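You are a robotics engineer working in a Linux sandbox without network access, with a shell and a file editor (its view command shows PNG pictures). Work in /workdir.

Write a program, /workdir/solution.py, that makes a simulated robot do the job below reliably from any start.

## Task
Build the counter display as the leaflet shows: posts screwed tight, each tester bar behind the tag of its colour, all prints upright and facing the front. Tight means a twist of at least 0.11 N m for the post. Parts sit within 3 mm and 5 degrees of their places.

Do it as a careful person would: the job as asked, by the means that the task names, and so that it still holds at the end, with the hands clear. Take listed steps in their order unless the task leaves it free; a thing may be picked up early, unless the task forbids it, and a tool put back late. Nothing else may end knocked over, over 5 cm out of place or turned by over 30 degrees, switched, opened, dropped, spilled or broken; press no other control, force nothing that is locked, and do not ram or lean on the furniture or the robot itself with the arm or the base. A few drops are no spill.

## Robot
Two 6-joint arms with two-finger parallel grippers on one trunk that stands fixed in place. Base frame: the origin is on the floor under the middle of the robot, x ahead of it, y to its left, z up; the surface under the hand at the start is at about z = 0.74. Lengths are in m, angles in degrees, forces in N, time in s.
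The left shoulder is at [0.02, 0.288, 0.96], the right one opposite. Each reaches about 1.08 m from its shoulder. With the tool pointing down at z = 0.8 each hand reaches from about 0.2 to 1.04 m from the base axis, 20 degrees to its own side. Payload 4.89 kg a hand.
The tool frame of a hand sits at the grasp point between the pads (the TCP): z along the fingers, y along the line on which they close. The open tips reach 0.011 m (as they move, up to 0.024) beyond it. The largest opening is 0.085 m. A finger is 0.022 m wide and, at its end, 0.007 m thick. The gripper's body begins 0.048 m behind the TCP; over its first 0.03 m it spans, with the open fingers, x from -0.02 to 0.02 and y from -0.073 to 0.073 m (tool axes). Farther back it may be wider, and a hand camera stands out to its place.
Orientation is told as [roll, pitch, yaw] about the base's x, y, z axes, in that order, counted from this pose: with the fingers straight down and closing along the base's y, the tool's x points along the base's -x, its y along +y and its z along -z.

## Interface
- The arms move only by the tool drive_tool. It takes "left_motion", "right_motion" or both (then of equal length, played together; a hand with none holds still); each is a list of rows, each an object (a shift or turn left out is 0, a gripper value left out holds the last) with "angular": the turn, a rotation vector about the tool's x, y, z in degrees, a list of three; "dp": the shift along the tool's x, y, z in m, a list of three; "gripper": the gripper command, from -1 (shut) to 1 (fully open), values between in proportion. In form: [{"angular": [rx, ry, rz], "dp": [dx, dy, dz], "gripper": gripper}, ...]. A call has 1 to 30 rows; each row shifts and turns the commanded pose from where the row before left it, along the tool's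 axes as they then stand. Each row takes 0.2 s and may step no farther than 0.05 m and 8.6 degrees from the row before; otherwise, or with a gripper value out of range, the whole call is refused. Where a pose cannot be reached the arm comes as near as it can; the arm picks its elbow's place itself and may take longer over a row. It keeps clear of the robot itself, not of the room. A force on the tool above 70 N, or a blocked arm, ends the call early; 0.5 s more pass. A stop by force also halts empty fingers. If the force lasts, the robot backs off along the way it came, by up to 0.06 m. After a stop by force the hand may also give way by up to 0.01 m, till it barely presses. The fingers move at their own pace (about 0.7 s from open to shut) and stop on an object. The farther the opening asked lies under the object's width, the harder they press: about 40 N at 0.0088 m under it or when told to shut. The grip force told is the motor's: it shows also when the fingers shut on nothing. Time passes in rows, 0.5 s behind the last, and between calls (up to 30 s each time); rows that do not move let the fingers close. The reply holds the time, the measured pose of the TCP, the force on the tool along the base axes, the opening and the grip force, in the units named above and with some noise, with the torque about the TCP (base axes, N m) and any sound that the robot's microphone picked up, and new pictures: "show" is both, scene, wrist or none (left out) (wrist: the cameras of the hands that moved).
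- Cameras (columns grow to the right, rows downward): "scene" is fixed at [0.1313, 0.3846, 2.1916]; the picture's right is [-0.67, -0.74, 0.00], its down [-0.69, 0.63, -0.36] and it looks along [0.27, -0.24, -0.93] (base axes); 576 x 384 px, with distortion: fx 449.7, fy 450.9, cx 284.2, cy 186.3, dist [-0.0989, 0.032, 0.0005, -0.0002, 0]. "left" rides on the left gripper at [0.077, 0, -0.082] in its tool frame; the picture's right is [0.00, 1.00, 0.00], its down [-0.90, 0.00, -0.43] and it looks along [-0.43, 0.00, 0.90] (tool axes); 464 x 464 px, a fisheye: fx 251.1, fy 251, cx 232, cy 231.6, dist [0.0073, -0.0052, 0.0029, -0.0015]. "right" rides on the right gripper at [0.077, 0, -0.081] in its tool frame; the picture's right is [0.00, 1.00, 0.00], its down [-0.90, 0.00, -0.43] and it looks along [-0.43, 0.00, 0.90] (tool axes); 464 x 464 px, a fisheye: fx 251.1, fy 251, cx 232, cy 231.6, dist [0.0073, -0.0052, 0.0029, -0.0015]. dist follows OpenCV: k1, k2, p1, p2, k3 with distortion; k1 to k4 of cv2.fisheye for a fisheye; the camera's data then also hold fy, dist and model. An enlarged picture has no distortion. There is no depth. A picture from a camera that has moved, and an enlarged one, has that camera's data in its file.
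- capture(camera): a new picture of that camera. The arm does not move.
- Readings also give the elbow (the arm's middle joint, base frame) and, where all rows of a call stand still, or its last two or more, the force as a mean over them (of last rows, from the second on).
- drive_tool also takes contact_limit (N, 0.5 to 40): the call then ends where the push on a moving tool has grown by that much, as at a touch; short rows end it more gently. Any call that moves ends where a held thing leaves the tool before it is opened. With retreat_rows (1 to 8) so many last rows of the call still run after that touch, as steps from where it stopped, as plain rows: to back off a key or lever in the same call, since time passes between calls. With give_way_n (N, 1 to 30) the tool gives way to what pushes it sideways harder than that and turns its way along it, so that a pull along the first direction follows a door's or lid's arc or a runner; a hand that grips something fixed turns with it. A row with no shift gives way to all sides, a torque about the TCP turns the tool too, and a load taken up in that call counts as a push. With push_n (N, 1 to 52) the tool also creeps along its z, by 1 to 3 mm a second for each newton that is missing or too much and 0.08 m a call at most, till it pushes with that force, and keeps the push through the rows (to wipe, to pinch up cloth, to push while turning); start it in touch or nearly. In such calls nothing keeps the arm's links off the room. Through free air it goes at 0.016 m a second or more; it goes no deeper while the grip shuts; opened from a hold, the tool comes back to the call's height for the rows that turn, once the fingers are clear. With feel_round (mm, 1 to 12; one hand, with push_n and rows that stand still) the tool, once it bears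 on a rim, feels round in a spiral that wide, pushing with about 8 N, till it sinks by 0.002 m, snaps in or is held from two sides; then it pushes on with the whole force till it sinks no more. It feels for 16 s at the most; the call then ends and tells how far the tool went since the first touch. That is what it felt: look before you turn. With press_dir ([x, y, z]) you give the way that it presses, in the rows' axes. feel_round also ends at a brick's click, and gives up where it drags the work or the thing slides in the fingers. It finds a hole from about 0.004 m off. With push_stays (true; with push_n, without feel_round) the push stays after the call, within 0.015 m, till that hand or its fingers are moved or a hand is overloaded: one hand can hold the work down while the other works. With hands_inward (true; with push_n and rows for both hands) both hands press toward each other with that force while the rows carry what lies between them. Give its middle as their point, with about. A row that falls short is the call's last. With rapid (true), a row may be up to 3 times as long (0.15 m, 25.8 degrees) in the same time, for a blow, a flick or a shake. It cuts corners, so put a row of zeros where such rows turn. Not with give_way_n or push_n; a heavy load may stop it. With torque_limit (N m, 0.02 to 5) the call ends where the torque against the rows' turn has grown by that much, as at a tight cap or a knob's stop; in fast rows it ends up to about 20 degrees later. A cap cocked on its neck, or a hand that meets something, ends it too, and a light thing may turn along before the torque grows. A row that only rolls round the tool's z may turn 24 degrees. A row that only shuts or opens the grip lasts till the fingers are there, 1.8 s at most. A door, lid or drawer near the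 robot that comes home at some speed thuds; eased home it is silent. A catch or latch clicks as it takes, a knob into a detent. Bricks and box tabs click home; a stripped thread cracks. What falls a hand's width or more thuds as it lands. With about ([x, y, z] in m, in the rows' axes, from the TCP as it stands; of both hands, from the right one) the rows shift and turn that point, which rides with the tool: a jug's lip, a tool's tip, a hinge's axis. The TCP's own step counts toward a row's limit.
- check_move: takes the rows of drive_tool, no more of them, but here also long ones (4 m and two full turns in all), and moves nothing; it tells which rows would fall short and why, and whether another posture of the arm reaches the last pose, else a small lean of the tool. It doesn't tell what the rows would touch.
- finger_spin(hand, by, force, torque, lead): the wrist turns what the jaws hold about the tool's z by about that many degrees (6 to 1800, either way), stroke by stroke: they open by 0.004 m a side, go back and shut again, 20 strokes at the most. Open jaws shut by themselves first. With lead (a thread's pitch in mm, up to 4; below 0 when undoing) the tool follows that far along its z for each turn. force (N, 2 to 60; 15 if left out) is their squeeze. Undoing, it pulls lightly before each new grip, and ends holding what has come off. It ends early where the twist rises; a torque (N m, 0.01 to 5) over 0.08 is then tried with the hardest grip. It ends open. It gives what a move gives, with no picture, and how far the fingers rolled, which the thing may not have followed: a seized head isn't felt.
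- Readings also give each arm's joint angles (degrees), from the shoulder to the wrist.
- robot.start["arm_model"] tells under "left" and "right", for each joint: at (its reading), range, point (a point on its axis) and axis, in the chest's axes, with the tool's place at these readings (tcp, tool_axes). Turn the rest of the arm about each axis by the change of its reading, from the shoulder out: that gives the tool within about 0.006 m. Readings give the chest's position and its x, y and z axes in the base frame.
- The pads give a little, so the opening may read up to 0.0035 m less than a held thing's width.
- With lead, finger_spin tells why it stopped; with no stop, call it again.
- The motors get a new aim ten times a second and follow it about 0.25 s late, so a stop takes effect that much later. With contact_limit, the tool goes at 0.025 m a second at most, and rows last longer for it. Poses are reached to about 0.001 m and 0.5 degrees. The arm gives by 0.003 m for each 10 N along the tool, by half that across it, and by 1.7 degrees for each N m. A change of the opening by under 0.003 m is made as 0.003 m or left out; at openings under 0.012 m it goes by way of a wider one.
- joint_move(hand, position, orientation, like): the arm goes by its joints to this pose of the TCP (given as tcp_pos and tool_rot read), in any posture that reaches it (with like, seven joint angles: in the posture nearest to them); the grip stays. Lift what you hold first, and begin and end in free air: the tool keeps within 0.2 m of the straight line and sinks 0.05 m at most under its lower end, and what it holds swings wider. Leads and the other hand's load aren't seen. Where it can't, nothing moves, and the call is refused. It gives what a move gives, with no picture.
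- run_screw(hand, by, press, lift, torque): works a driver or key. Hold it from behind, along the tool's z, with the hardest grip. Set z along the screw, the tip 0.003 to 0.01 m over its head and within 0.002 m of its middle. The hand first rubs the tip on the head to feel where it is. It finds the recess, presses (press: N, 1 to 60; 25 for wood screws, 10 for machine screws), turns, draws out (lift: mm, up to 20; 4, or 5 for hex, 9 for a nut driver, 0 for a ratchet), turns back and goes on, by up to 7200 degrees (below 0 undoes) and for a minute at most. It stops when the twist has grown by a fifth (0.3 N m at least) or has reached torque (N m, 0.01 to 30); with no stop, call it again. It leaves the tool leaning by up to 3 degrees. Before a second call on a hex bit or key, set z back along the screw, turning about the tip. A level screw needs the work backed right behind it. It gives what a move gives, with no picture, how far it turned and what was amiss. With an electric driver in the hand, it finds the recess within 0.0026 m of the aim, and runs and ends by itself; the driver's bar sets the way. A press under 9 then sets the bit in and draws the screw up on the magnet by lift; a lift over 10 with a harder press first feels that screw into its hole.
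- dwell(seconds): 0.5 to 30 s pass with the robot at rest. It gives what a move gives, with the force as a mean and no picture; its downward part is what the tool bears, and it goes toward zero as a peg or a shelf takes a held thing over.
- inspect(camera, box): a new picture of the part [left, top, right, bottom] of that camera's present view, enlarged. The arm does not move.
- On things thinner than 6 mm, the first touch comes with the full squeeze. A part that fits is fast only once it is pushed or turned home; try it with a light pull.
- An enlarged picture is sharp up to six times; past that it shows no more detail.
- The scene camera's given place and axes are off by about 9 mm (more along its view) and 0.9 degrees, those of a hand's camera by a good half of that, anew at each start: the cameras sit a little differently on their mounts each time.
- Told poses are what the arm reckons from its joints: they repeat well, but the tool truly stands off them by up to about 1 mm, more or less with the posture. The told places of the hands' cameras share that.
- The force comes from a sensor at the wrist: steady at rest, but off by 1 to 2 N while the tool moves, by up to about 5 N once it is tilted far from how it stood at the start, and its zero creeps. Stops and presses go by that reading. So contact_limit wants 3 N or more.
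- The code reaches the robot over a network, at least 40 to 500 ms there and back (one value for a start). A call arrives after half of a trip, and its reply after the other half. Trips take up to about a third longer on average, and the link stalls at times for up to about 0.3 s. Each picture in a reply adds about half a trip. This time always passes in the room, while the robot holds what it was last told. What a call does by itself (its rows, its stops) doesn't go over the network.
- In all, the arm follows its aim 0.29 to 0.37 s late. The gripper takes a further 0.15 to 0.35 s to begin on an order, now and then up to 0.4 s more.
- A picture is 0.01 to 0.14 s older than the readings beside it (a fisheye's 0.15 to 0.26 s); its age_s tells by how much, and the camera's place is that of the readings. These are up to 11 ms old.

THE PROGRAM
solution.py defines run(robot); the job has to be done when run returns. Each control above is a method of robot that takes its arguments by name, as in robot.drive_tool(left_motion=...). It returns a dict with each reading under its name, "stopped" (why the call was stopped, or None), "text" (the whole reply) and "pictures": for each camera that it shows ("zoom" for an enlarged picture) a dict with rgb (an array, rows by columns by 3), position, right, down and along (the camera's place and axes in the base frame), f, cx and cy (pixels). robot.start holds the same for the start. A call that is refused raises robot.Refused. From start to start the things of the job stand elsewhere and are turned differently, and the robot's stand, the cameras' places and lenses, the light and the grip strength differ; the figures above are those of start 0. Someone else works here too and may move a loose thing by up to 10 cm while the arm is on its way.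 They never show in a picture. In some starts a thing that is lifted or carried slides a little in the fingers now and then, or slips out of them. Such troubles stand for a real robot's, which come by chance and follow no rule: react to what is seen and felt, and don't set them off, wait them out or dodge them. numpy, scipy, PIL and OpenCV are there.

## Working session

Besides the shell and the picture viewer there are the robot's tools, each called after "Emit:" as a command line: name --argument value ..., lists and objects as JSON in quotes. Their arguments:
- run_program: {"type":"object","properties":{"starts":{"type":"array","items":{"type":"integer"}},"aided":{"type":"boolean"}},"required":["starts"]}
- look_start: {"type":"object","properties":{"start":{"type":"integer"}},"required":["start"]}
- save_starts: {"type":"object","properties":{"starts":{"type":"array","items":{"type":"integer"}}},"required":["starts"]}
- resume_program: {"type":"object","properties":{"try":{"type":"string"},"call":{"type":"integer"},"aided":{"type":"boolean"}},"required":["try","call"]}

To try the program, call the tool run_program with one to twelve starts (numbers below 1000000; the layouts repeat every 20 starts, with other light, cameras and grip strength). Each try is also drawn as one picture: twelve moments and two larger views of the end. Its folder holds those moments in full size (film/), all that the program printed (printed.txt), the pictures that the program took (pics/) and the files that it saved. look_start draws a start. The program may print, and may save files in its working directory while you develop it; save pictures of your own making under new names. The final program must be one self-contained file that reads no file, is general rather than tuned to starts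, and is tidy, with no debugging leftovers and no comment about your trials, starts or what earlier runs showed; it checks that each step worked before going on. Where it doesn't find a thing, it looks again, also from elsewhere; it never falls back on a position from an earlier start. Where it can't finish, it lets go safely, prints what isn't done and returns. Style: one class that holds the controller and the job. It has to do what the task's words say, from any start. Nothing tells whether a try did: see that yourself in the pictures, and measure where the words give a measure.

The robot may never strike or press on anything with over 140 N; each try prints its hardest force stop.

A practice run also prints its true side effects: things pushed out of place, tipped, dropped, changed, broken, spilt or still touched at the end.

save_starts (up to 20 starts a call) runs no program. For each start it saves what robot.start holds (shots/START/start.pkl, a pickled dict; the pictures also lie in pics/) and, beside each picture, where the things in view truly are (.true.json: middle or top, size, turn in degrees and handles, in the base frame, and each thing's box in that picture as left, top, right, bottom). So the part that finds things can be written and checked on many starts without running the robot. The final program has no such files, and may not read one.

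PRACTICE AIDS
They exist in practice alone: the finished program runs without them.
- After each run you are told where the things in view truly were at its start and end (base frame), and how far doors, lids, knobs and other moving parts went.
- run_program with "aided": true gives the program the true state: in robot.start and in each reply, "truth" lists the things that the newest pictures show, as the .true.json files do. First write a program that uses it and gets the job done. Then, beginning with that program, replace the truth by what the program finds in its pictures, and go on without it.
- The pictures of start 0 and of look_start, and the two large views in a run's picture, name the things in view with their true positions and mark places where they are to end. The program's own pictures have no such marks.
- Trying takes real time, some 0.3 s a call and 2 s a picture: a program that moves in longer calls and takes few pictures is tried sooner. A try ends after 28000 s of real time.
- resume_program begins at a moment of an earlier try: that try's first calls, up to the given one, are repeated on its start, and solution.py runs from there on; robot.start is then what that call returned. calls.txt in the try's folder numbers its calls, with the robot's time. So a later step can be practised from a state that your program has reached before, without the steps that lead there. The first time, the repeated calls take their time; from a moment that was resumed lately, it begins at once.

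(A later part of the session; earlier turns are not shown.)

Emit:
run_program --starts '[121,123,127,130,132,133,134,135]' --aided true

```text
start 121: the program ran to its end; ended at 3183 s after 658 calls; force stops 0; side effects: show post on the floor; picture: runs/030_start121/film.png
truly, at the start (base frame, m): stepped cheek middle [0.506, 0.425, 0.801], turned -84.0 degrees; stepped cheek middle [0.512, 0.379, 0.801], turned -84.0 degrees; display shelf middle [0.488, 0.586, 0.757], turned 6.0 degrees; tester soap bar middle [0.449, -0.125, 0.78], turned -90.0 degrees; scent tag middle [0.561, -0.226, 0.763], turned -90.0 degrees; tester soap bar middle [0.561, -0.125, 0.78], turned -90.0 degrees; scent tag middle [0.449, -0.226, 0.763], turned -90.0 degrees; display shelf middle [0.498, 0.499, 0.757], turned 6.0 degrees; tester soap bar middle [0.505, -0.125, 0.78], turned -90.0 degrees; scent tag middle [0.393, -0.226, 0.763], turned -90.0 degrees; tester soap bar middle [0.393, -0.125, 0.78], turned -90.0 degrees; scent tag middle [0.505, -0.226, 0.763], turned -90.0 degrees; header sign middle [0.71, -0.148, 0.791], turned -133.0 degrees; post middle [0.408, -0.293, 0.851], turned 90.0 degrees; post middle [0.488, -0.293, 0.851], turned 90.0 degrees; display base middle [0.543, 0.13, 0.756], turned -90.0 degrees
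truly, at the end (base frame, m): stepped cheek middle [0.518, -0.008, 0.797], turned -90.0 degrees; stepped cheek middle [0.516, 0.264, 0.797], turned -90.0 degrees; display shelf middle [0.488, 0.586, 0.757], turned 6.0 degrees; tester soap bar middle [0.45, -0.123, 0.78], turned -90.0 degrees; scent tag middle [0.562, -0.224, 0.763], turned -90.0 degrees; tester soap bar middle [0.562, -0.123, 0.78], turned -90.0 degrees; scent tag middle [0.45, -0.224, 0.763], turned -90.0 degrees; display shelf middle [0.498, 0.499, 0.757], turned 6.0 degrees; tester soap bar middle [0.505, -0.123, 0.78], turned -90.0 degrees; scent tag middle [0.394, -0.225, 0.763], turned -90.0 degrees; tester soap bar middle [0.394, -0.124, 0.78], turned -90.0 degrees; scent tag middle [0.506, -0.224, 0.763], turned -90.0 degrees; header sign middle [0.711, -0.146, 0.791], turned -134.0 degrees; post middle [0.591, 0.059, 0.769], turned 83.0 degrees; shelf board middle [0.499, 0.493, 0.75], turned -83.0 degrees; display base middle [0.539, 0.128, 0.756], turned -90.0 degrees
Stopped: no free way for the right hand. Not done: post, post, shelf, shelf, mint tag, rose tag, charcoal tag, oat tag, mint bar, rose bar, charcoal bar, oat bar, header
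The right hand stays where it is: no free way for the right hand.
cpu 1888 pecks 25  TROUBLE the post doesn't sit in its place  TROUBLE the post doesn't sit in its place  !stop left stopped in row 20 (left hand): the held thing left the tool; [-0.001 0. -0.001] [0.007 -0.001 0.002] [0.3809, 0.3604, 1.1004] [-0.4, 0.0, 0.0]  TROUBLE the post has left the fingers  TROUBLE the post is nowhere to be seen  TROUBLE no free way for the right hand

start 123: the program did not end by itself; ended at 1256 s after 386 calls; force stops 0; side effects: none; picture: runs/030_start123/film.png
truly, at the start (base frame, m): stepped cheek middle [0.56, 0.258, 0.801], turned -85.0 degrees; stepped cheek middle [0.564, 0.212, 0.801], turned -85.0 degrees; display shelf middle [0.547, 0.42, 0.757], turned 5.0 degrees; tester soap bar middle [0.499, -0.275, 0.78], turned -90.0 degrees; scent tag middle [0.611, -0.376, 0.763], turned -90.0 degrees; tester soap bar middle [0.611, -0.275, 0.78], turned -90.0 degrees; scent tag middle [0.499, -0.376, 0.763], turned -90.0 degrees; display shelf middle [0.554, 0.332, 0.757], turned 5.0 degrees; tester soap bar middle [0.555, -0.275, 0.78], turned -90.0 degrees; scent tag middle [0.443, -0.376, 0.763], turned -90.0 degrees; tester soap bar middle [0.443, -0.275, 0.78], turned -90.0 degrees; scent tag middle [0.555, -0.376, 0.763], turned -90.0 degrees; header sign middle [0.738, -0.366, 0.791], turned -107.0 degrees; post middle [0.458, -0.443, 0.851], turned 90.0 degrees; post middle [0.538, -0.443, 0.851], turned 90.0 degrees; goods board middle [0.558, -0.335, 0.751], turned -90.0 degrees
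truly, at the end (base frame, m): stepped cheek middle [0.571, -0.157, 0.797], turned -91.0 degrees; stepped cheek middle [0.573, 0.115, 0.797], turned -91.0 degrees; display shelf middle [0.609, -0.021, 0.843], turned -90.0 degrees; tester soap bar middle [0.499, -0.275, 0.78], turned -90.0 degrees; scent tag middle [0.516, 0.043, 0.794], turned -90.0 degrees; tester soap bar middle [0.611, -0.275, 0.78], turned -90.0 degrees; scent tag middle [0.514, -0.085, 0.794], turned -91.0 degrees; display shelf middle [0.535, -0.02, 0.783], turned -91.0 degrees; tester soap bar middle [0.555, -0.275, 0.78], turned -90.0 degrees; scent tag middle [0.443, -0.376, 0.763], turned -90.0 degrees; tester soap bar middle [0.443, -0.275, 0.78], turned -90.0 degrees; scent tag middle [0.555, -0.376, 0.763], turned -90.0 degrees; header sign middle [0.738, -0.366, 0.791], turned -107.0 degrees; post middle [0.675, -0.132, 0.861], turned 97.0 degrees; post middle [0.677, 0.088, 0.861], turned 65.0 degrees; display base middle [0.594, -0.021, 0.756], turned -90.0 degrees

start 127: the program ran to its end; ended at 3251 s after 826 calls; force stops 0; side effects: none; picture: runs/030_start127/film.png
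truly, at the start (base frame, m): stepped cheek middle [0.569, 0.247, 0.801], turned -88.0 degrees; stepped cheek middle [0.571, 0.2, 0.801], turned -88.0 degrees; display shelf middle [0.563, 0.409, 0.757], turned 2.0 degrees; tester soap bar middle [0.499, -0.275, 0.78], turned -90.0 degrees; scent tag middle [0.611, -0.376, 0.763], turned -90.0 degrees; tester soap bar middle [0.611, -0.275, 0.78], turned -90.0 degrees; scent tag middle [0.499, -0.376, 0.763], turned -90.0 degrees; display shelf middle [0.566, 0.321, 0.757], turned 2.0 degrees; tester soap bar middle [0.555, -0.275, 0.78], turned -90.0 degrees; scent tag middle [0.443, -0.376, 0.763], turned -90.0 degrees; tester soap bar middle [0.443, -0.275, 0.78], turned -90.0 degrees; scent tag middle [0.555, -0.376, 0.763], turned -90.0 degrees; header sign middle [0.799, -0.364, 0.785], turned -105.0 degrees; post middle [0.458, -0.443, 0.851], turned 90.0 degrees; post middle [0.538, -0.443, 0.851], turned 90.0 degrees; display base middle [0.593, -0.02, 0.756], turned -90.0 degrees
truly, at the end (base frame, m): stepped cheek middle [0.571, -0.157, 0.797], turned -90.0 degrees; stepped cheek middle [0.57, 0.115, 0.797], turned -90.0 degrees; display shelf middle [0.607, -0.021, 0.843], turned -90.0 degrees; tester soap bar middle [0.499, -0.275, 0.78], turned -90.0 degrees; scent tag middle [0.516, 0.016, 0.795], turned -173.0 degrees; tester soap bar middle [0.611, -0.275, 0.78], turned -90.0 degrees; scent tag middle [0.499, -0.368, 0.763], turned -90.0 degrees; display shelf middle [0.534, -0.02, 0.783], turned -90.0 degrees; tester soap bar middle [0.555, -0.275, 0.78], turned -90.0 degrees; scent tag middle [0.443, -0.376, 0.763], turned -90.0 degrees; tester soap bar middle [0.443, -0.275, 0.78],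 turned -90.0 degrees; scent tag middle [0.555, -0.379, 0.763], turned -90.0 degrees; header sign middle [0.799, -0.364, 0.785], turned -105.0 degrees; post middle [0.675, -0.13, 0.861], turned 2.0 degrees; post middle [0.674, 0.09, 0.861], turned 64.0 degrees; shelf board middle [0.567, 0.315, 0.75], turned -88.0 degrees
Stopped: the mint tag has left the fingers. Not done: mint tag, rose tag, charcoal tag, oat tag, mint bar, rose bar, charcoal bar, oat bar, header
cpu 1679 pecks 42  !stop left stopped in row 5 (left hand): the held thing left the tool; [-0.021 -0.032 0.005] [-0.006 0.002 -0.019] [0.5593, 0.1499, 0.9068] [0.4, -0.2, 1.1]  TROUBLE the cheek has left the fingers  !stop right stopped in row 8 (right hand): the held thing left the tool; [0.166 0.24 -0.082] [0.008 -0.003 -0.44] [0.5083, -0.3714, 1.0497] [-0.5, 0.3, 25.3]  TROUBLE the post has left the fingers  TROUBLE no hand can get at the mint tag  TROUBLE the jaws didn't close on the mint tag

start 130: the program did not end by itself; ended at 1358 s after 447 calls; force stops 0; side effects: none; picture: runs/030_start130/film.png
truly, at the start (base frame, m): stepped cheek middle [0.529, 0.29, 0.801], turned -89.0 degrees; stepped cheek middle [0.53, 0.243, 0.801], turned -89.0 degrees; display shelf middle [0.556, 0.477, 0.757], turned 19.0 degrees; tester soap bar middle [0.499, -0.225, 0.78], turned -90.0 degrees; scent tag middle [0.611, -0.326, 0.763], turned -90.0 degrees; tester soap bar middle [0.611, -0.225, 0.78], turned -90.0 degrees; scent tag middle [0.499, -0.326, 0.763], turned -90.0 degrees; display shelf middle [0.528, 0.364, 0.757], turned 1.0 degrees; tester soap bar middle [0.555, -0.225, 0.78], turned -90.0 degrees; scent tag middle [0.443, -0.326, 0.763], turned -90.0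 degrees; tester soap bar middle [0.443, -0.225, 0.78], turned -90.0 degrees; scent tag middle [0.555, -0.326, 0.763], turned -90.0 degrees; header sign middle [0.798, -0.136, 0.785], turned -85.0 degrees; post middle [0.458, -0.393, 0.851], turned 90.0 degrees; post middle [0.538, -0.393, 0.851], turned 90.0 degrees; goods board middle [0.558, -0.285, 0.751], turned -90.0 degrees
truly, at the end (base frame, m): stepped cheek middle [0.571, -0.106, 0.797], turned -90.0 degrees; stepped cheek middle [0.572, 0.166, 0.797], turned -90.0 degrees; display shelf middle [0.607, 0.029, 0.843], turned -90.0 degrees; tester soap bar middle [0.547, 0.092, 0.81], turned -90.0 degrees; scent tag middle [0.516, 0.093, 0.794], turned -90.0 degrees; tester soap bar middle [0.546, -0.035, 0.81], turned -90.0 degrees; scent tag middle [0.515, -0.034, 0.794], turned -91.0 degrees; display shelf middle [0.535, 0.029, 0.783], turned -90.0 degrees; tester soap bar middle [0.555, -0.225, 0.78], turned -90.0 degrees; scent tag middle [0.588, 0.093, 0.854], turned -91.0 degrees; tester soap bar middle [0.443, -0.225, 0.78], turned -90.0 degrees; scent tag middle [0.587, -0.035, 0.854], turned -91.0 degrees; header sign middle [0.798, -0.136, 0.785], turned -85.0 degrees; post middle [0.675, -0.081, 0.861], turned 66.0 degrees; post middle [0.676, 0.139, 0.861], turned 160.0 degrees; goods board middle [0.558, -0.285, 0.751], turned -90.0 degrees

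start 132: the program ran to its end; ended at 1606 s after 499 calls; force stops 0; side effects: none; picture: runs/030_start132/film.png
truly, at the start (base frame, m): stepped cheek middle [0.72, 0.234, 0.801], turned -89.0 degrees; stepped cheek middle [0.721, 0.187, 0.801], turned -89.0 degrees; display shelf middle [0.71, 0.429, 0.757], turned -3.0 degrees; tester soap bar middle [0.649, -0.275, 0.78], turned -90.0 degrees; scent tag middle [0.761, -0.376, 0.763], turned -90.0 degrees; tester soap bar middle [0.761, -0.275, 0.78], turned -90.0 degrees; scent tag middle [0.649, -0.376, 0.763], turned -90.0 degrees; display shelf middle [0.719, 0.308, 0.757], turned 1.0 degrees; tester soap bar middle [0.705, -0.275, 0.78], turned -90.0 degrees; scent tag middle [0.593, -0.376, 0.763], turned -90.0 degrees; tester soap bar middle [0.593, -0.275, 0.78], turned -90.0 degrees; scent tag middle [0.705, -0.376, 0.763], turned -90.0 degrees; header sign middle [0.909, -0.241, 0.785], turned -77.0 degrees; post middle [0.608, -0.443, 0.851], turned 90.0 degrees; post middle [0.688, -0.443, 0.851], turned 90.0 degrees; goods board middle [0.708, -0.335, 0.751], turned -90.0 degrees
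truly, at the end (base frame, m): stepped cheek middle [0.72, -0.156, 0.797], turned -90.0 degrees; stepped cheek middle [0.721, 0.116, 0.797], turned -90.0 degrees; display shelf middle [0.756, -0.02, 0.843], turned -90.0 degrees; tester soap bar middle [0.695, 0.042, 0.81], turned -90.0 degrees; scent tag middle [0.664, 0.044, 0.794], turned -91.0 degrees; tester soap bar middle [0.694, -0.085, 0.81], turned -90.0 degrees; scent tag middle [0.663, -0.084, 0.794], turned -91.0 degrees; display shelf middle [0.683, -0.02, 0.783], turned -90.0 degrees; tester soap bar middle [0.768, 0.044, 0.87], turned -90.0 degrees; scent tag middle [0.736, 0.044, 0.854], turned -90.0 degrees; tester soap bar middle [0.767, -0.084, 0.87], turned -90.0 degrees; scent tag middle [0.736, -0.084, 0.854], turned -90.0 degrees; header sign middle [0.824, -0.019, 0.994], turned -90.0 degrees; post middle [0.824, -0.13, 0.861], turned 59.0 degrees; post middle [0.825, 0.09, 0.861], turned 104.0 degrees
truly, parts that move: room door lever turns from 0 (shut) to 40 (open) degrees: -0 at the start, -0 to -0 on the way, -0 at the end
cpu 377 pecks 28

start 133: the program ran to its end; ended at 3435 s after 971 calls; force stops 0; side effects: none; picture: runs/030_start133/film.png
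truly, at the start (base frame, m): stepped cheek middle [0.639, 0.267, 0.801], turned -97.0 degrees; stepped cheek middle [0.634, 0.221, 0.801], turned -97.0 degrees; display shelf middle [0.603, 0.43, 0.757], turned -176.0 degrees; tester soap bar middle [0.599, -0.275, 0.78], turned -90.0 degrees; scent tag middle [0.711, -0.376, 0.763], turned -90.0 degrees; tester soap bar middle [0.711, -0.275, 0.78], turned -90.0 degrees; scent tag middle [0.599, -0.376, 0.763], turned -90.0 degrees; display shelf middle [0.648, 0.341, 0.757], turned -7.0 degrees; tester soap bar middle [0.655, -0.275, 0.78], turned -90.0 degrees; scent tag middle [0.543, -0.376, 0.763], turned -90.0 degrees; tester soap bar middle [0.543, -0.275, 0.78], turned -90.0 degrees; scent tag middle [0.655, -0.376, 0.763], turned -90.0 degrees; header sign middle [0.867, -0.369, 0.791], turned 18.0 degrees; post middle [0.558, -0.443, 0.851], turned 90.0 degrees; post middle [0.638, -0.443, 0.851], turned 90.0 degrees; display base middle [0.693, -0.02, 0.756], turned -90.0 degrees
truly, at the end (base frame, m): stepped cheek middle [0.67, -0.157, 0.797], turned -90.0 degrees; stepped cheek middle [0.672, 0.115, 0.797], turned -90.0 degrees; display shelf middle [0.707, -0.021, 0.843], turned -90.0 degrees; tester soap bar middle [0.646, 0.044, 0.81], turned -90.0 degrees; scent tag middle [0.614, 0.043, 0.794], turned -90.0 degrees; tester soap bar middle [0.645, -0.086, 0.81], turned -90.0 degrees; scent tag middle [0.614, -0.085, 0.794], turned -90.0 degrees; display shelf middle [0.634, -0.021, 0.783], turned -90.0 degrees; tester soap bar middle [0.655, -0.275, 0.78], turned -90.0 degrees; scent tag middle [0.687, 0.042, 0.854], turned -90.0 degrees; tester soap bar middle [0.543, -0.275, 0.78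], turned -90.0 degrees; scent tag middle [0.686, -0.086, 0.854], turned -90.0 degrees; header sign middle [0.867, -0.369, 0.791], turned 18.0 degrees; post middle [0.774, -0.131, 0.861], turned 67.0 degrees; post middle [0.776, 0.089, 0.861], turned 127.0 degrees; shelf board middle [0.647, 0.335, 0.75], turned -97.0 degrees
truly, parts that move: room door lever turns from 0 (shut) to 40 (open) degrees: -0 at the start, -0 to -0 on the way, -0 at the end
Stopped: the mint bar is nowhere to be seen. Not done: mint bar, charcoal bar, oat bar, header
cpu 1430 pecks 47  TROUBLE the right camera doesn't show the base clearly  !stop right stopped in row 6 (right hand): the held thing left the tool; [-0.05 0.149 -0.09] [0.006 -0.005 0.002] [0.6963, -0.233, 0.9736] [0.3, 0.2, 90.3]  TROUBLE the rose bar has left the fingers  !stop right stopped in row 6 (right hand): the held thing left the tool; [0.001 -0. -0.] [0.002 -0. 0.003] [0.7276, -0.2728, 0.8541] [13.8, 1.5, 90.4]  TROUBLE the rose bar has left the fingers  TROUBLE the mint bar isn't seen clearly from near by

start 134: the program ran to its end; ended at 1986 s after 617 calls; force stops 0; side effects: none; picture: runs/030_start134/film.png
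truly, at the start (base frame, m): stepped cheek middle [0.608, 0.377, 0.801], turned -90.0 degrees; stepped cheek middle [0.608, 0.33, 0.801], turned -90.0 degrees; display shelf middle [0.639, 0.57, 0.757], turned 10.0 degrees; tester soap bar middle [0.549, -0.125, 0.78], turned -90.0 degrees; scent tag middle [0.661, -0.226, 0.763], turned -90.0 degrees; tester soap bar middle [0.661, -0.125, 0.78], turned -90.0 degrees; scent tag middle [0.549, -0.226, 0.763], turned -90.0 degrees; display shelf middle [0.608, 0.451, 0.757], turned 0.0 degrees; tester soap bar middle [0.605, -0.125, 0.78], turned -90.0 degrees; scent tag middle [0.493, -0.226, 0.763], turned -90.0 degrees; tester soap bar middle [0.493, -0.125, 0.78], turned -90.0 degrees; scent tag middle [0.605, -0.226, 0.763], turned -90.0 degrees; header sign middle [0.792, -0.189, 0.792], turned -55.0 degrees; post middle [0.508, -0.293, 0.851], turned 90.0 degrees; post middle [0.588, -0.293, 0.851], turned 90.0 degrees; teal t-shirt middle [0.772, -0.499, 0.775], its own corners (two of the hem, then the upper outer ends) [[0.797, -0.559, 0.741], [0.749, -0.508, 0.741], [0.783, -0.393, 0.741], [0.811, -0.475, 0.741]], the middle of its top edge [0.793, -0.483, 0.817], 17% lying open
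truly, at the end (base frame, m): stepped cheek middle [0.621, -0.007, 0.797], turned -90.0 degrees; stepped cheek middle [0.622, 0.265, 0.797], turned -90.0 degrees; display shelf middle [0.657, 0.128, 0.843], turned -90.0 degrees; tester soap bar middle [0.596, 0.192, 0.81], turned -90.0 degrees; scent tag middle [0.564, 0.192, 0.794], turned -89.0 degrees; tester soap bar middle [0.596, 0.063, 0.81], turned -90.0 degrees; scent tag middle [0.564, 0.064, 0.794], turned -89.0 degrees; display shelf middle [0.584, 0.128, 0.783], turned -90.0 degrees; tester soap bar middle [0.668, 0.191, 0.87], turned -91.0 degrees; scent tag middle [0.638, 0.191, 0.854], turned -89.0 degrees; tester soap bar middle [0.668, 0.064, 0.87], turned -90.0 degrees; scent tag middle [0.637, 0.063, 0.854], turned -90.0 degrees; header sign middle [0.725, 0.129, 0.994], turned -90.0 degrees; post middle [0.725, 0.018, 0.861], turned 64.0 degrees; post middle [0.726, 0.238, 0.861], turned 123.0 degrees; shelf board middle [0.608, 0.445, 0.75], turned -90.0 degrees
cpu 508 pecks 44  TROUBLE the jaws didn't close on the charcoal tag

start 135: the program ran to its end; ended at 1582 s after 474 calls; force stops 0; side effects: none; picture: runs/030_start135/film.png
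truly, at the start (base frame, m): stepped cheek middle [0.538, 0.231, 0.801], turned -96.0 degrees; stepped cheek middle [0.533, 0.184, 0.801], turned -96.0 degrees; display shelf middle [0.572, 0.424, 0.757], turned 0.0 degrees; tester soap bar middle [0.499, -0.275, 0.78], turned -90.0 degrees; scent tag middle [0.611, -0.376, 0.763], turned -90.0 degrees; tester soap bar middle [0.611, -0.275, 0.78], turned -90.0 degrees; scent tag middle [0.499, -0.376, 0.763], turned -90.0 degrees; display shelf middle [0.559, 0.29, 0.757], turned -11.0 degrees; tester soap bar middle [0.555, -0.275, 0.78], turned -90.0 degrees; scent tag middle [0.443, -0.376, 0.763], turned -90.0 degrees; tester soap bar middle [0.443, -0.275, 0.78], turned -90.0 degrees; scent tag middle [0.555, -0.376, 0.763], turned -90.0 degrees; header sign middle [0.734, -0.372, 0.792], turned 117.0 degrees; post middle [0.458, -0.443, 0.851], turned 90.0 degrees; post middle [0.538, -0.443, 0.851], turned 90.0 degrees; display base middle [0.593, -0.02, 0.756], turned -90.0 degrees
truly, at the end (base frame, m): stepped cheek middle [0.571, -0.156, 0.797], turned -90.0 degrees; stepped cheek middle [0.571, 0.116, 0.797], turned -90.0 degrees; display shelf middle [0.607, -0.02, 0.843], turned -90.0 degrees; tester soap bar middle [0.546, 0.044, 0.81], turned -90.0 degrees; scent tag middle [0.514, 0.043, 0.794], turned -90.0 degrees; tester soap bar middle [0.546, -0.085, 0.81], turned -90.0 degrees; scent tag middle [0.515, -0.085, 0.794], turned -90.0 degrees; display shelf middle [0.535, -0.02, 0.783], turned -90.0 degrees; tester soap bar middle [0.618, 0.045, 0.87], turned -90.0 degrees; scent tag middle [0.586, 0.044, 0.854], turned -90.0 degrees; tester soap bar middle [0.619, -0.084, 0.87], turned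 -90.0 degrees; scent tag middle [0.587, -0.084, 0.854], turned -89.0 degrees; header sign middle [0.675, -0.02, 0.994], turned -90.0 degrees; post middle [0.675, -0.13, 0.861], turned 65.0 degrees; post middle [0.675, 0.09, 0.861], turned 67.0 degrees; shelf board middle [0.546, 0.299, 0.75], turned -96.0 degrees
cpu 413 pecks 22
```

```bash
cd /workdir; for s in 123 130; do echo == $s; tail -c 600 runs/030_start$s/printed.txt; tail -6 runs/030_start$s/log.txt | cut -c1-170; tail -3 runs/030_start$s/calls.txt | cut -c1-200; ls -la runs/030_start$s; done; df -h /workdir /tmp; du -sh runs
```

```text
== 123
1211  seated rose tag 0.54 0.32 [1.2 -0.1 12.4] [0.1 -0.8 0.1] | err [0.1 1.2 3.1] y-91.0 t0
1211  print rose tag [0.91 -0.2 -0.3 -0.3]
1211 == charcoal tag
1228  plan charcoal tag right cost 0.7 width 0.006 along [0. -0. -1.] [0. 0. 39.]
1238  follow charcoal tag 0.15 [-0. 0.1 0.8] [0. 0. -0.2] | err [-27.7 -20.9 5.1] y-90.0 t0
1256  unmoved 357 0.01
384 1251.0 s drive_tool
385 1255.5 s drive_tool
386 1255.6 s capture
total 79748
drwxr-xr-x  4 agent agent     4096 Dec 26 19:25 .
drwxr-xr-x 82 agent agent     4096 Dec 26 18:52 ..
-rw-r--r--  1 agent agent     8498 Jan  1  1970 calls.txt
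drwxr-xr-x  2 agent agent     4096 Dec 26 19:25 film
-rw-r--r--  1 agent agent  1605005 Jan  1  1970 film.png
-rw-r--r--  1 agent agent 79894807 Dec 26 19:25 keep.pkl
-rw-r--r--  1 agent agent    10622 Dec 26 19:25 log.txt
drwxr-xr-x  2 agent agent    12288 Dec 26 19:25 pics
-rw-r--r--  1 agent agent        0 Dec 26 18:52 printed.txt
-rw-r--r--  1 agent agent   105369 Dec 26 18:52 solution.py
== 130
1320  peck [0. 0.] [0.2 -0.3 0.5] [-0.6, -0.6, -1.0]
1330  follow shelf 0.62 [-1.2 -0.7 -1.4] [0. -0. -0.3] | err [0.3 1.4 -0.1] y-90.0 t0
1330  seated rose bar 0.52 0.29 [-2.9 -3.3 3.8] [3.6 -0.4 1.6] | err [-0.1 1.5 0.8] y-90.0 t90
1330  print rose bar [0.33 -0.72 -1.13 -0.73]
1330 == charcoal bar
1352  plan charcoal bar right cost 0.0 width 0.021 along [0. -0. -1.] [0. 0. 68.]
445 1354.0 s drive_tool
446 1357.7 s drive_tool
447 1357.7 s capture
total 96932
drwxr-xr-x  4 agent agent     4096 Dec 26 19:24 .
drwxr-xr-x 82 agent agent     4096 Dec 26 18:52 ..
-rw-r--r--  1 agent agent     9878 Jan  1  1970 calls.txt
drwxr-xr-x  2 agent agent     4096 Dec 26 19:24 film
-rw-r--r--  1 agent agent  1645454 Jan  1  1970 film.png
-rw-r--r--  1 agent agent 97449977 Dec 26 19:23 keep.pkl
-rw-r--r--  1 agent agent    11804 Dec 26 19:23 log.txt
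drwxr-xr-x  2 agent agent    12288 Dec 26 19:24 pics
-rw-r--r--  1 agent agent        0 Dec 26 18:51 printed.txt
-rw-r--r--  1 agent agent   105369 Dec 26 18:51 solution.py
Filesystem      Size  Used Avail Use% Mounted on
/dev/vda        252G   11G   72G  13% /
/dev/vda        252G   11G   72G  13% /
8.6G	runs
```

```bash
cd /workdir; grep -n -A200 "== post" runs/030_start121/log.txt | cut -c1-175 | grep -v "shut " | head -120
```

```text
169:1967 == post
170-1992  plan post right cost 0.5 width 0.022 along [0.26 0. -0.97] [-4. 0. 178.]
171-2001  follow post 0.69 [-7.1 -0.1 2.9] [-0.1 0.2 -0.] | err [-8.5 4.3 9.7] y90.0 t0
173-2019  hold post 0.26 [-0.6 0.8 0.3] [0.1 0.6 -0.] | err [-3.5 -5. 9.7] y153.0 t1
174-2019  follow base 0.63 [-4.8 -6.4 7.] [0.1 0.1 -0.1] | err [-6.6 -3.9 6.1] y-90.0 t0
175-2024  hold post 0.35 [-1.9 1. 1.8] [-1. -0.4 0.4] | err [-6.2 -4.5 11.7] y153.0 t1
176-2024  follow base 0.64 [-0.5 -1.1 2.1] [0.1 -0.3 -0.4] | err [-7.1 -5.1 8.2] y-90.0 t0
177-2030  hold post 0.33 [-0. -0.3 0.] [0.2 0.1 -0.] | err [-5.6 -4.3 11.7] y152.0 t2
178-2030  follow base 0.67 [-0.1 -0.1 0.1] [-0.1 -0.1 -0.1] | err [-7.2 -5.2 8.3] y-90.0 t0
179-2041  peck [0. 0.] [-0.2 -0.1 1.5] [0.4, -0.8, -2.9]
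180-2054  follow base 0.18 [-1.3 0.9 -0.4] [0. 0.1 -0.6] | err [-4.5 -1.3 7.9] y-90.0 t0
181-2054  seated post 0.00 0.28 [-0.7 5.8 1.5] [-3.8 -0.9 -1.3] | err [-3.8 -3.5 10.1] y151.0 t0
182-2060  follow base 0.60 [-7.7 2.7 -0.9] [-0.4 0.2 0.2] | err [-11. 0.6 7.4] y-90.0 t0
183-2060  seated post 0.62 0.00 [0. 0. 0.] [0. 0. 0.] | err [-11.5 0.3 8.] y151.0 t0
184-2067  follow base 0.26 [-6.9 -1.8 -0.8] [-0.2 0.8 0.8] | err [-10.2 -3.9 7.5] y-90.0 t0
185-2067  seated post 0.00 0.61 [-6. -1.1 -0.8] [-0.1 0. 0.1] | err [-3.8 -3.5 10.1] y151.0 t0
186-2067  TROUBLE the post doesn't sit in its place
187-2088  unmoved 335 0.72
188-2121  trace post 0.49 4103 [620.4 239. 866.6] [0. -0.2 -176.8] | err [-0.6 1. 0.6] y151.0 t0
189-2121  plan post left cost 0.0 width 0.022 along [0. 0. -1.] [-0. 0. 178.]
190-2152  follow post 0.53 [-0.5 1. -0.5] [0.1 0.2 -0.1] | err [-1.1 2. 0.1] y151.0 t0
192-2166  hold post 0.62 [-0.1 0. -0.7] [-0.2 -0. 0.] | err [0.4 2.6 -0.3] y118.0 t0
193-2166  follow base 0.33 [-0.4 1.8 2.1] [-0.3 -0.1 -0.] | err [-3.7 -1.4 10.4] y-90.0 t0
194-2192  search base 0.35 [533.6 133.3 762.1] [-0.3 0.1 0.8]
195-2217  closer base 0.41 [527. 128.6 761.8] [-0. -0.1 0.5]
196-2217  search base 0.37 [532.4 119.9 762.4] [0.1 0. 0.3]
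197-2255  closer base 0.38 [538.1 118.7 765.3] [0.1 -0.3 0.4]
198-2278  hold post 0.62 [0.2 -0. 0.2] [-0.1 0.1 -0.2] | err [0.4 2. -0.1] y118.0 t0
199-2278  follow base 0.20 [0.4 -0.2 0.2] [-0. -0. 0.2] | err [-11.6 0.4 6.] y-90.0 t0
200-2289  peck [0. 0.] [0.3 -0.2 1.5] [1.0, 0.2, 1.3]
201-2299  follow base 0.56 [6.8 -0.4 0.4] [-0.2 0. 0.3] | err [-5.2 0.2 6.2] y-90.0 t0
202-2299  seated post 0.08 0.06 [1. 0.7 7.1] [-0.3 0.7 -0.] | err [114.2 20.7 103.9] y100.0 t90
203-2306  follow base 0.50 [9.9 0.5 2.] [-0.1 0.1 0.1] | err [-2.1 1.1 7.8] y-90.0 t0
204-2306  seated post 0.00 0.02 [0.3 -0.1 7.1] [-0. -0.3 0.] | err [118. 21.2 105.5] y100.0 t90
205-2311  follow base 0.51 [10.8 -1.7 -3.] [0.1 -0.1 0.4] | err [-1.2 -1.2 2.8] y-90.0 t0
206-2311  seated post 0.05 0.02 [-0.3 0. 7.] [0.2 -0.3 0.] | err [117.7 19. 101.2] y100.0 t90
207-2311  TROUBLE the post doesn't sit in its place
208-2337  unmoved 334 0.71
209-2370  trace post 0.62 8380 [499.1 220.6 769.7] [40.2 -81.5 -24.] | err [-0.9 1.6 0.7] y100.0 t90
210-2370  plan post left cost 6.5 width 0.022 along [-1. 0. -0.] [24. 0. 162.]
211-2406  follow post 0.61 [0.3 -1.4 -0.1] [0. -0. 0.1] | err [-0.6 0.2 0.6] y100.0 t90
213-2427  hold post 0.61 [0.8 3.6 0.3] [-0.6 -0. -0.1] | err [-0.1 1.4 1.1] y-53.0 t0
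214-2427  follow base 0.03 [-0.3 0.4 0.] [0. -0. 0.] | err [-12.3 1. 5.8] y-90.0 t0
215-2438  !stop left stopped in row 20 (left hand): the held thing left the tool; [-0.001 0. -0.001] [0.007 -0.001 0.002] [0.3809, 0.3604, 1.1004] [-0.4, 0.0, 0.0]
216-2438  TROUBLE the post has left the fingers
217-2455  search base 0.64 [538. 129.5 754.7] [0.2 0.1 1.]
218-2499  unmoved 334 0.72
219-2532  trace post 0.18 491 [548.8 269. 797.2] [56.1 55.3 81.3] | err [60.8 562. -53.8] y90.0 t0
220-2577  search post 0.16 [274.3 319.6 864.5] [0. 0. 3.7]
221-2577  search post 0.21 [443.2 416.5 769.6] [66.6 73.3 73.3]
222-2614  search post 0.13 [468.2 378.1 861.1] [-0. -0. -1.2]
223-2614  search post 0.23 [453.8 374.3 759.] [65.4 75.1 75.1]
224-2634  closer post 0.23 [453.7 374.2 759.2] [65.5 74.9 74.9]
225-2664  search post 0.11 [487.3 373.7 862.9] [0. 0. 174.7]
226-2664  search post 0.25 [459.6 372.1 755.6] [73. -63.2 -63.2]
227-2694  closer post 0.22 [461.5 372.6 755.7] [65.1 75.3 75.4]
228-2737  search post 0.12 [564.9 -237.2 865.3] [0.1 -0.1 -178.5]
229-2737  search post 0.21 [537.4 -38.6 772.4] [70.8 -66.8 -66.8]
230-2783  search post 0.29 [489.2 -287.8 862.5] [-0.2 0.3 2.9]
231-2802  closer post 0.34 [492. -285.6 862.5] [-0. 0. 0.6]
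232-2802  search post 0.28 [488.7 -287.5 852.1] [0.1 0.1 176.4]
233-2836  closer post 0.33 [462.3 -274.8 864.5] [-0. 0. -2.4]
234-2872  search post 0.17 [419.1 -98.4 860.6] [0. -0. -179.1]
235-2872  search post 0.14 [419.8 -89.7 857.] [-0. 0. -176.5]
236-2919  search post 0.07 [655.2 -38.8 861.6] [-0. 0. 4.5]
237-2919  search post 0.19 [654.1 51.4 758.3] [90. 0.9 0.9]
238-2919  TROUBLE the post is nowhere to be seen
239-2968  unmoved 332 0.72
240-3002  trace post 0.18 535 [439. 182. 737.9] [90.8 -1.2 2.6] | err [-37. 469. -116.1] y78.0 t7
241-3056  trace post 0.26 4394 [481.3 -287.6 837.8] [-49.2 167.3 -10.1] | err [5.3 -0.6 -16.2] y78.0 t7
242-3056  plan post right cost 10.3 width 0.022 along [0.5 0. 0.87] [-8. 0. 86.]
243-3088  follow post 0.40 [-0.4 5.1 1.1] [2.2 -0.7 -1.1] | err [4.9 4.5 -15.1] y78.0 t7
244-3088  plan post right cost 10.3 width 0.022 along [-0.5 0. 0.87] [8. 0. 86.]
245-3095  follow post 0.41 [0.4 -0.1 -0.2] [-0. 0.2 -0.] | err [5.3 4.4 -15.3] y78.0 t7
247-3106  hold post 0.06 [-0.1 -0.2 0.] [0. -0.1 0.] | err [1.3 1.4 -14.6] y76.0 t7
248-3120  hold post 0.16 [-0.7 2.4 -17.] [-0.7 0.7 -1.1] | err [3.6 17.3 -13.3] y122.0 t111
250-3142  !cramped right
251-3146  !cramped right
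252-3150  TROUBLE no free way for the right hand
253-3150  !cramped right
254-3154  !cramped right
255-3157  TROUBLE no free way for the right hand
256-3157  !cramped right
257-3161  !cramped right
```

```bash
cd /workdir; sed -n 1,169p runs/030_start121/log.txt | cut -c1-165 | grep -v "shut \|peck" | head -150; grep -h "calibrated\|TROUBLE the .* camera" runs/030_*/log.txt | cut -c1-170
```

```text
   0  base 0.63 [527.7 136.2 761.2] [-0. -0. 0.2]
  59  search base 0.58 [540.6 131.5 750.3] [0. -0.2 0.2]
 101  calibrated left [-0.28 0.16 -1.02 0.72 0.31 -0.54 0.06 0.01 0.98 0. 0. 0.11] 0.22 [0.5418 0.1318 0.7397]
 134  calibrated right [-1.47 1.34 -0.26 0.52 -0.08 0.46 -0.14 0.29 2.38 0. 0. -0.15] 0.254 [0.539 0.1375 0.7515]
 158  search shelf 0.49 [495.7 500.8 766.2] [8.5 -2.3 96.7]
 187  closer shelf 0.52 [486.1 583.5 766.2] [-0.5 5.9 98.8]
 187  search shelf 0.50 [497. 500.7 765.5] [5.4 1.3 96.8]
 187  search cheek 0.48 [505.6 426.4 805.4] [0. 0. 7.4]
 227  closer cheek 0.39 [506.6 427.1 807.8] [-0. 0. 7.3]
 227  search cheek 0.56 [506.1 426.5 800.3] [0. 0.3 7.1]
 259  closer cheek 0.56 [505.8 426.8 801.2] [-0.1 -0. 7.1]
 259  search cheek 0.37 [511. 380.6 807.3] [-0.1 -0. 6.5]
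 294  closer cheek 0.32 [512.3 380.1 809.8] [-0. 0. 7.]
 294  search cheek 0.51 [511.8 379.9 799.9] [-0.1 0. 6.9]
 329  closer cheek 0.55 [511. 380.2 801.1] [-0. 0.1 7.1]
 359  search header 0.42 [702.6 -150.8 800.1] [-1.2 3.1 -43.5]
 386  closer header 0.59 [703.9 -151.8 801.3] [-1.1 3.1 -43.4]
 414  search post 0.34 [401.2 -296.2 863.1] [-0. -0. 176.2]
 425  closer post 0.34 [401.2 -296.2 863.1] [-0. -0.1 178.1]
 425  search post 0.38 [402.9 -300.3 851.1] [0.1 -0. 176.6]
 451  closer post 0.39 [402.7 -300.6 849.] [0. 0. 177.9]
 451  search post 0.33 [401.2 -296.2 863.2] [0. 0. 0.3]
 474  closer post 0.34 [401.2 -296.3 862.8] [-0. -0.1 178.4]
 474  search post 0.40 [402.9 -300.3 850.5] [0.1 0. 176.2]
 498  closer post 0.39 [402.9 -300.4 850.2] [-0. 0. 3.3]
 498  search mint bar 0.37 [435.7 -117.2 793.8] [-0. 0. -1.8]
 539  closer mint bar 0.42 [440.4 -113.8 789.6] [-0. -0. -0.9]
 539  search mint bar 0.42 [441.1 -121.5 783.2] [0. -0. 0.]
 571  closer mint bar 0.41 [440.2 -113.8 790.2] [0. -0.1 -0.9]
 571  search rose bar 0.36 [555.8 -122.4 786.] [-0. 0. 0.1]
 602  closer rose bar 0.43 [552.6 -113.5 790.4] [-0. -0.1 0.3]
 602  search rose bar 0.40 [558.2 -121.2 781.1] [0.2 -0. 0.]
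 634  closer rose bar 0.43 [552.9 -113.5 789.8] [-0. -0.3 0.3]
 634  search charcoal bar 0.30 [501.3 -121.4 787.3] [0.2 -0.3 -0.4]
 669  closer charcoal bar 0.35 [496.5 -113. 790.7] [-0. -0.1 -0.1]
 669  search oat bar 0.35 [382.9 -117.6 786.9] [0. 0. -0.1]
 669  search mint tag 0.00 
 669  search mint tag 0.00 
 669  search rose tag 0.26 [442.2 -229.3 771.1] [0.2 -0.2 180.]
 701  closer rose tag 0.27 [442.1 -229.3 771.3] [-0. 0.2 -0.]
 701  search rose tag 0.33 [566.9 -83.2 754.7] [113.8 24.7 -113.8]
 734  closer rose tag 0.00 
 734  search charcoal tag 0.40 [508.1 -89.9 774.] [0. -0. -2.1]
 763  closer charcoal tag 0.48 [515.3 -107.7 776.1] [0.1 0.2 -179.9]
 763  search charcoal tag 0.00 
 763  search oat tag 0.29 [498.9 -228.7 771.2] [0.1 -0.2 -0.4]
 794  closer oat tag 0.29 [498.9 -228.8 770.8] [0.2 -0.1 -0.2]
 794  search oat tag 0.00 
 845  search post 0.10 [510. 411.8 864.2] [-0. 0. -3.5]
 845  search post 0.12 [332.5 469.3 761.4] [7.1 -123.9 -123.9]
 845  search post 0.10 [510.5 411.8 864.7] [-0. -0. -5.3]
 845  search post 0.10 [514.1 407. 854.1] [-0. -0.1 8.4]
 845  search mint tag 0.00 
 845  search mint tag 0.00 
 845  search rose tag 0.17 [604.8 550.4 775.] [0. -0. 96.6]
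 845  search rose tag 0.00 
 845  search oat tag 0.26 [541.4 368.5 775.9] [-0. -0. 97.1]
 885  closer oat tag 0.22 [537.4 370.6 770.] [-0. 0. 99.4]
 885  search oat tag 0.24 [316.6 554.1 748.] [-124.4 -6. -124.4]
 927  closer oat tag 0.30 [315.4 563.5 758.6] [5.5 -89.7 5.6]
 965  search post 0.13 [562.1 -223.1 862.7] [-0. 0. 2.7]
 965  search post 0.20 [540.4 -35.9 773.] [70.5 -67.4 -67.7]
 965  search post 0.12 [559. -205.5 865.1] [-0. 0. -1.6]
 965  search post 0.20 [540.4 -36. 772.8] [70.4 -67.4 -67.4]
 965  search mint tag 0.40 [551.6 -231.3 772.4] [0. 0. 167.9]
 996  closer mint tag 0.40 [551.6 -231.2 772.6] [0. 0. 167.6]
 996  search mint tag 0.46 [549.9 -231.2 758.7] [0. -0. 178.4]
1028  closer mint tag 0.47 [549.9 -230.4 758.2] [0. -0. 178.6]
1028  search rose tag 0.36 [439.1 -232.6 774.8] [0.4 -0. 177.8]
1056  closer rose tag 0.36 [439.3 -232.5 775.1] [0.4 0.1 177.1]
1056  search rose tag 0.27 [540.1 -155. 772.] [0. 0. -0.]
1082  closer rose tag 0.27 [540.1 -154.9 772.3] [0. 0. 1.1]
1082  search rose tag 0.38 [547.8 -89.3 752.] [124.8 5.2 -124.8]
1122  closer rose tag 0.32 [563.3 -102. 758.1] [8.4 89.7 -8.4]
1122  search oat tag 0.33 [494.9 -221.4 774.] [0. -0. -179.7]
1147  closer oat tag 0.33 [494.9 -221.4 773.8] [0. -0. -179.8]
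1147  search oat tag 0.26 [566.4 -130.1 772.9] [0.1 -0. -172.1]
1183  closer oat tag 0.30 [580.2 -101.2 770.2] [0.5 -0.3 -178.7]
1183  search oat tag 0.26 [558.3 -39.9 775.5] [66.4 71.1 -66.4]
1222  closer oat tag 0.29 [516.9 -32.6 758.2] [-69.4 69.2 69.4]
1251  search post 0.43 [406.8 -288.4 857.1] [-0.3 -0.5 177.8]
1262  closer post 0.41 [406.6 -288.5 857.8] [0. 0. 178.1]
1262  search post 0.45 [406.7 -288.7 856.2] [0. 0.6 -177.5]
1262  search post 0.43 [489. -288.4 856.9] [0.1 0.4 -2.8]
1293  closer post 0.34 [489.9 -283.2 860.] [0. -0. -0.5]
1293  search post 0.45 [489.1 -288.6 855.9] [0.2 0.3 -3.5]
1293  search rose tag 0.34 [566.9 -151.4 771.] [-0. -0. 4.6]
1324  closer rose tag 0.30 [574.6 -152. 772.4] [0. 0. 170.2]
1324  search rose tag 0.35 [449.2 -218.6 770.2] [0.5 -0.3 177.4]
1350  closer rose tag 0.35 [448.9 -218.4 769.3] [-0. -0. 5.9]
1350  search rose tag 0.34 [448.8 -219.5 765.2] [0.1 0.1 3.3]
1378  closer rose tag 0.36 [448.9 -219.3 765.6] [0. -0. 4.6]
1378  search oat tag 0.39 [505.9 -217.3 771.2] [0. 0. 179.6]
1408  closer oat tag 0.40 [505.9 -217.5 770.6] [-0. 0. -0.3]
1408  search oat tag 0.42 [505.6 -217.8 769.7] [-0. 0. 0.4]
1408  search oat tag 0.44 [506.1 -219.3 764.1] [0. 0. 2.9]
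1439  closer oat tag 0.43 [505.8 -219.1 764.9] [-0. 0. 0.5]
1480  search post 0.13 [426.9 -59. 865.7] [-0.1 0. 178.8]
1480  search post 0.14 [425.7 -55.5 868.9] [0. -0. -175.8]
1480  search rose tag 0.42 [447.1 -215.4 771.2] [-0. 0. 0.6]
1517  closer rose tag 0.41 [446.9 -215.1 771.4] [-0.1 -0.1 0.8]
1517  search rose tag 0.07 [272. 352.3 768.8] [-0. 0. -152.3]
1517  search rose tag 0.10 [211.8 -78.5 750.1] [-99.4 43.4 99.4]
1570  search post 0.04 [681.8 141.5 862.9] [0. -0. -177.4]
1570  search post 0.09 [655.8 113.8 763.4] [1.7 -126.5 -126.5]
1570 == cheek
1609  plan cheek left cost 0.0 width 0.01 along [0. 0. -1.] [22. 0. 88.]
1615  follow cheek 0.52 [-0.9 0.3 1.1] [0.1 0. -0.] | err [-1.9 1.5 1.2] y-84.0 t0
1629  hold cheek 0.43 [0.5 -0.2 -11.2] [-0.4 -0.5 0.5] | err [-2.2 1.5 5.] y-90.0 t1
1629  follow base 0.36 [-0.4 0. 1.3] [-0. 0. -0.7] | err [-4.5 7.6 12.4] y-90.0 t0
1635  hold cheek 0.52 [0.7 0.4 -4.] [-0.7 0.7 0.4] | err [-0.6 2.1 0.7] y-91.0 t1
1635  follow base 0.29 [-0.4 -0.4 0.1] [0.1 0. -0.1] | err [-4.9 7.2 12.5] y-90.0 t0
1662  search base 0.42 [536.8 122.1 763.1] [-0. 0. 0.3]
1686  closer base 0.44 [538.7 125.2 766.7] [0.3 -0.1 0.1]
1686  search base 0.43 [537.7 134.2 761.2] [-0.1 0.2 0.4]
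1718  closer base 0.42 [535.1 130.8 766.6] [0. -0. 0.1]
1738  hold cheek 0.55 [-0.1 0.7 0.1] [0.3 -0.1 -0.2] | err [-0.7 1.9 0.7] y-91.0 t1
1738  follow base 0.46 [2.9 6.4 -3.1] [0.1 -0. 1.] | err [-1.4 1.6 7.6] y-90.0 t0
1744  hold cheek 0.55 [0. -0.3 -0.1] [0.1 0.2 0.] | err [-1.6 2.4 0.7] y-90.0 t1
1744  follow base 0.66 [-0.6 0.7 -5.5] [0.5 0.2 -0.] | err [-2. 2.3 2.1] y-90.0 t0
1750  hold cheek 0.54 [0.1 -0.1 -0.1] [0. -0. 0.1] | err [-1.2 2. 1.3] y-90.0 t1
1750  follow base 0.65 [0.3 -0.2 -0.2] [0. 0. 0.] | err [-1.7 2.1 1.8] y-90.0 t0
1788  hold cheek 0.51 [-0.3 0.4 0.2] [0.2 0.7 -0.1] | err [-0.7 2.3 0.9] y-90.0 t1
1788  follow base 0.58 [1.1 0.6 -0.8] [0. 0.1 -0.1] | err [-0.6 2.8 1.1] y-90.0 t0
1794  hold cheek 0.56 [-0.1 0.4 -0.1] [0. -0. -0.] | err [-1.8 1.8 1.4] y-90.0 t1
1794  follow base 0.64 [1.3 -0.5 -0.8] [-0.2 0.4 -0.5] | err [0.7 2.3 0.3] y-90.0 t0
1801  hold cheek 0.54 [-0.2 -0.2 0.] [-0. -0. 0.1] | err [-0.7 2.5 1.1] y-90.0 t1
1801  follow base 0.64 [0.1 -0. -0.6] [-0.2 -0.2 -0.] | err [0.8 2.3 -0.3] y-90.0 t0
1842  hold cheek 0.52 [0.3 -0. -0.1] [0.2 -0.1 -0.] | err [-1.1 2.6 1.2] y-90.0 t0
1842  follow base 0.66 [-0.1 0.3 -0.1] [-0.1 -0. 0.] | err [0.7 2.6 -0.5] y-90.0 t0
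1848  hold cheek 0.54 [-0.2 -0.1 0.1] [-0. 0.1 0.1] | err [-0.7 1.7 1.] y-90.0 t0
1848  follow base 0.66 [-0. -0.2 0.] [-0.1 -0. -0.] | err [0.7 2.5 -0.4] y-90.0 t0
1887  follow base 0.55 [-0.1 -0.3 0.3] [0. -0. 0.] | err [0.6 2.1 -0.1] y-90.0 t0
1887  seated cheek 0.46 0.32 [-2.1 -2.3 2.4] [4.6 -3.8 -0.8] | err [-0.3 1.7 0.8] y-90.0 t0
1887 == cheek
1906  plan cheek left cost 0.0 width 0.01 along [0. 0. -1.] [22. 0. 88.]
1915  follow cheek 0.55 [-0.5 0.5 0.4] [-0. 0.3 -0.1] | err [-0.8 2.3 0.6] y-84.0 t0
1931  hold cheek 0.47 [-0.7 1.2 0.8] [-0.8 0.2 0.5] | err [-0.8 1.4 1.3] y-89.0 t0
1931  follow base 0.62 [-2.4 0.4 -1.1] [0. -0.1 0.3] | err [-1.7 2.8 -1.6] y-90.0 t0
1938  hold cheek 0.54 [0.3 0.1 -0.2] [0.1 0. 0.] | err [-1.5 1.8 1.3] y-90.0 t1
1938  follow base 0.61 [-0.2 -0.3 0.6] [-0.1 -0. -0.] | err [-1.9 2.5 -0.9] y-90.0 t0
1967  follow base 0.62 [0.2 -0.7 1.] [-0.2 -0.3 -0.2] 
1967  seated cheek 0.53 0.29 [-2.1 -2.1 3.] [0.1 -3.9 -2.] | err [-0.5 1.6 0.1] y-90.0 t0
1967 == post
 101  calibrated left [-0.28 0.16 -1.02 0.72 0.31 -0.54 0.06 0.01 0.98 0. 0. 0.11] 0.22 [0.5418 0.1318 0.7397]
 134  calibrated right [-1.47 1.34 -0.26 0.52 -0.08 0.46 -0.14 0.29 2.38 0. 0. -0.15] 0.254 [0.539 0.1375 0.7515]
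  36  calibrated left [0.52 -0.55 0.05 0.02 -0.26 -0.41 -0.04 -0.13 0.2 0. 0. 0.1] 0.182 [0.594 -0.0193 0.7408]
  64  calibrated right [0.11 -0.11 0.14 0.51 0.3 -0.66 -0. -0.01 -0.02 0. 0. -0.16] 0.244 [0.5939 -0.0196 0.7407]
  38  calibrated left [0.7 -0.1 -1.96 -1.02 -0.77 -1.23 0.06 0.3 1.97 0. 0. 0.22] 0.252 [0.593 -0.0182 0.7403]
  67  calibrated right [-1.25 -0.31 -0.26 -0.49 0.6 -0.59 -0. 0.01 0.28 0. 0. -0.11] 0.171 [0.593 -0.0181 0.7417]
  37  calibrated left [0.75 -0.34 -0.87 -0.12 -0.86 -0.02 -0.03 -0.03 1.06 0. 0. 0.01] 0.185 [0.5939 0.0314 0.7404]
  65  calibrated right [0.78 -0.37 -2.08 -0.05 -0.29 0.08 -0.02 -0.02 0.12 0. 0. -0.09] 0.198 [0.5935 0.031 0.7411]
  41  calibrated left [0.58 -0.13 -2.03 -0.4 -0.76 -0.84 0.07 0.18 2.35 0. 0. 0.13] 0.159 [0.7433 -0.0198 0.7397]
  79  calibrated right [0.06 0.1 -1.19 -1.29 0.12 -0.64 -0.02 0.03 0.28 0. 0. 0.02] 0.184 [0.7429 -0.0191 0.7411]
  38  calibrated left [-0.14 -0.02 0.84 -0.65 -0.04 -0.28 0.09 0.24 -0.82 0. 0. -0.04] 0.181 [0.6941 -0.0192 0.7404]
  66  calibrated right [-1.28 -0.23 0.09 -0.88 0.27 0.73 0.04 -0. 0.14 0. 0. 0.15] 0.326 [0.6949 -0.0192 0.7411]
 144  calibrated right [-0.89 0.16 -0.13 -0.58 -0.11 1.99 0.09 0.2 1.13 0. 0. -0.34] 0.314 [0.6947 -0.02 0.7421]
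 226  calibrated right [-1.19 0.08 0.17 -0.56 0.19 1.53 -0.16 0.22 0.47 0. 0. -0.32] 0.325 [0.6949 -0.0196 0.7406]
 307  calibrated right [-1.13 -0.25 0.18 -0.87 0.17 0.25 0.18 0.23 -0.27 0. 0. -0.03] 0.317 [0.6947 -0.0194 0.7405]
 348  TROUBLE the right camera doesn't show the base clearly
 397  calibrated left [-0.01 -0.12 -0.01 -0.11 -0.02 -0.27 0.08 0.23 -0.75 0. 0. 0.02] 0.14 [0.694 -0.0193 0.7404]
 425  calibrated right [-1.16 -0.24 0.14 -0.78 0.13 0.47 0.05 0. 0.08 0. 0. 0.14] 0.298 [0.695 -0.0192 0.7408]
 120  calibrated left [-0.88 -0.8 -0.69 -0.29 -0.47 1. 0.27 -0.19 0.63 0. 0. -0.19] 0.183 [0.6435 0.1302 0.7401]
 152  calibrated right [-0.46 -0.76 0.99 -0.73 -0.83 0.73 -0.04 -0.02 0.25 0. 0. 0.28] 0.124 [0.6428 0.1298 0.7413]
  38  calibrated left [-0.07 0.19 -0.5 -0.55 -0.54 -1.1 0.14 0.23 0.51 0. 0. 0.22] 0.126 [0.5938 -0.0198 0.7406]
  66  calibrated right [-0.93 -0.19 0.45 -0.02 -0.28 -0.84 -0. 0.01 0.07 0. 0. -0.03] 0.224 [0.5937 -0.0195 0.741]
```

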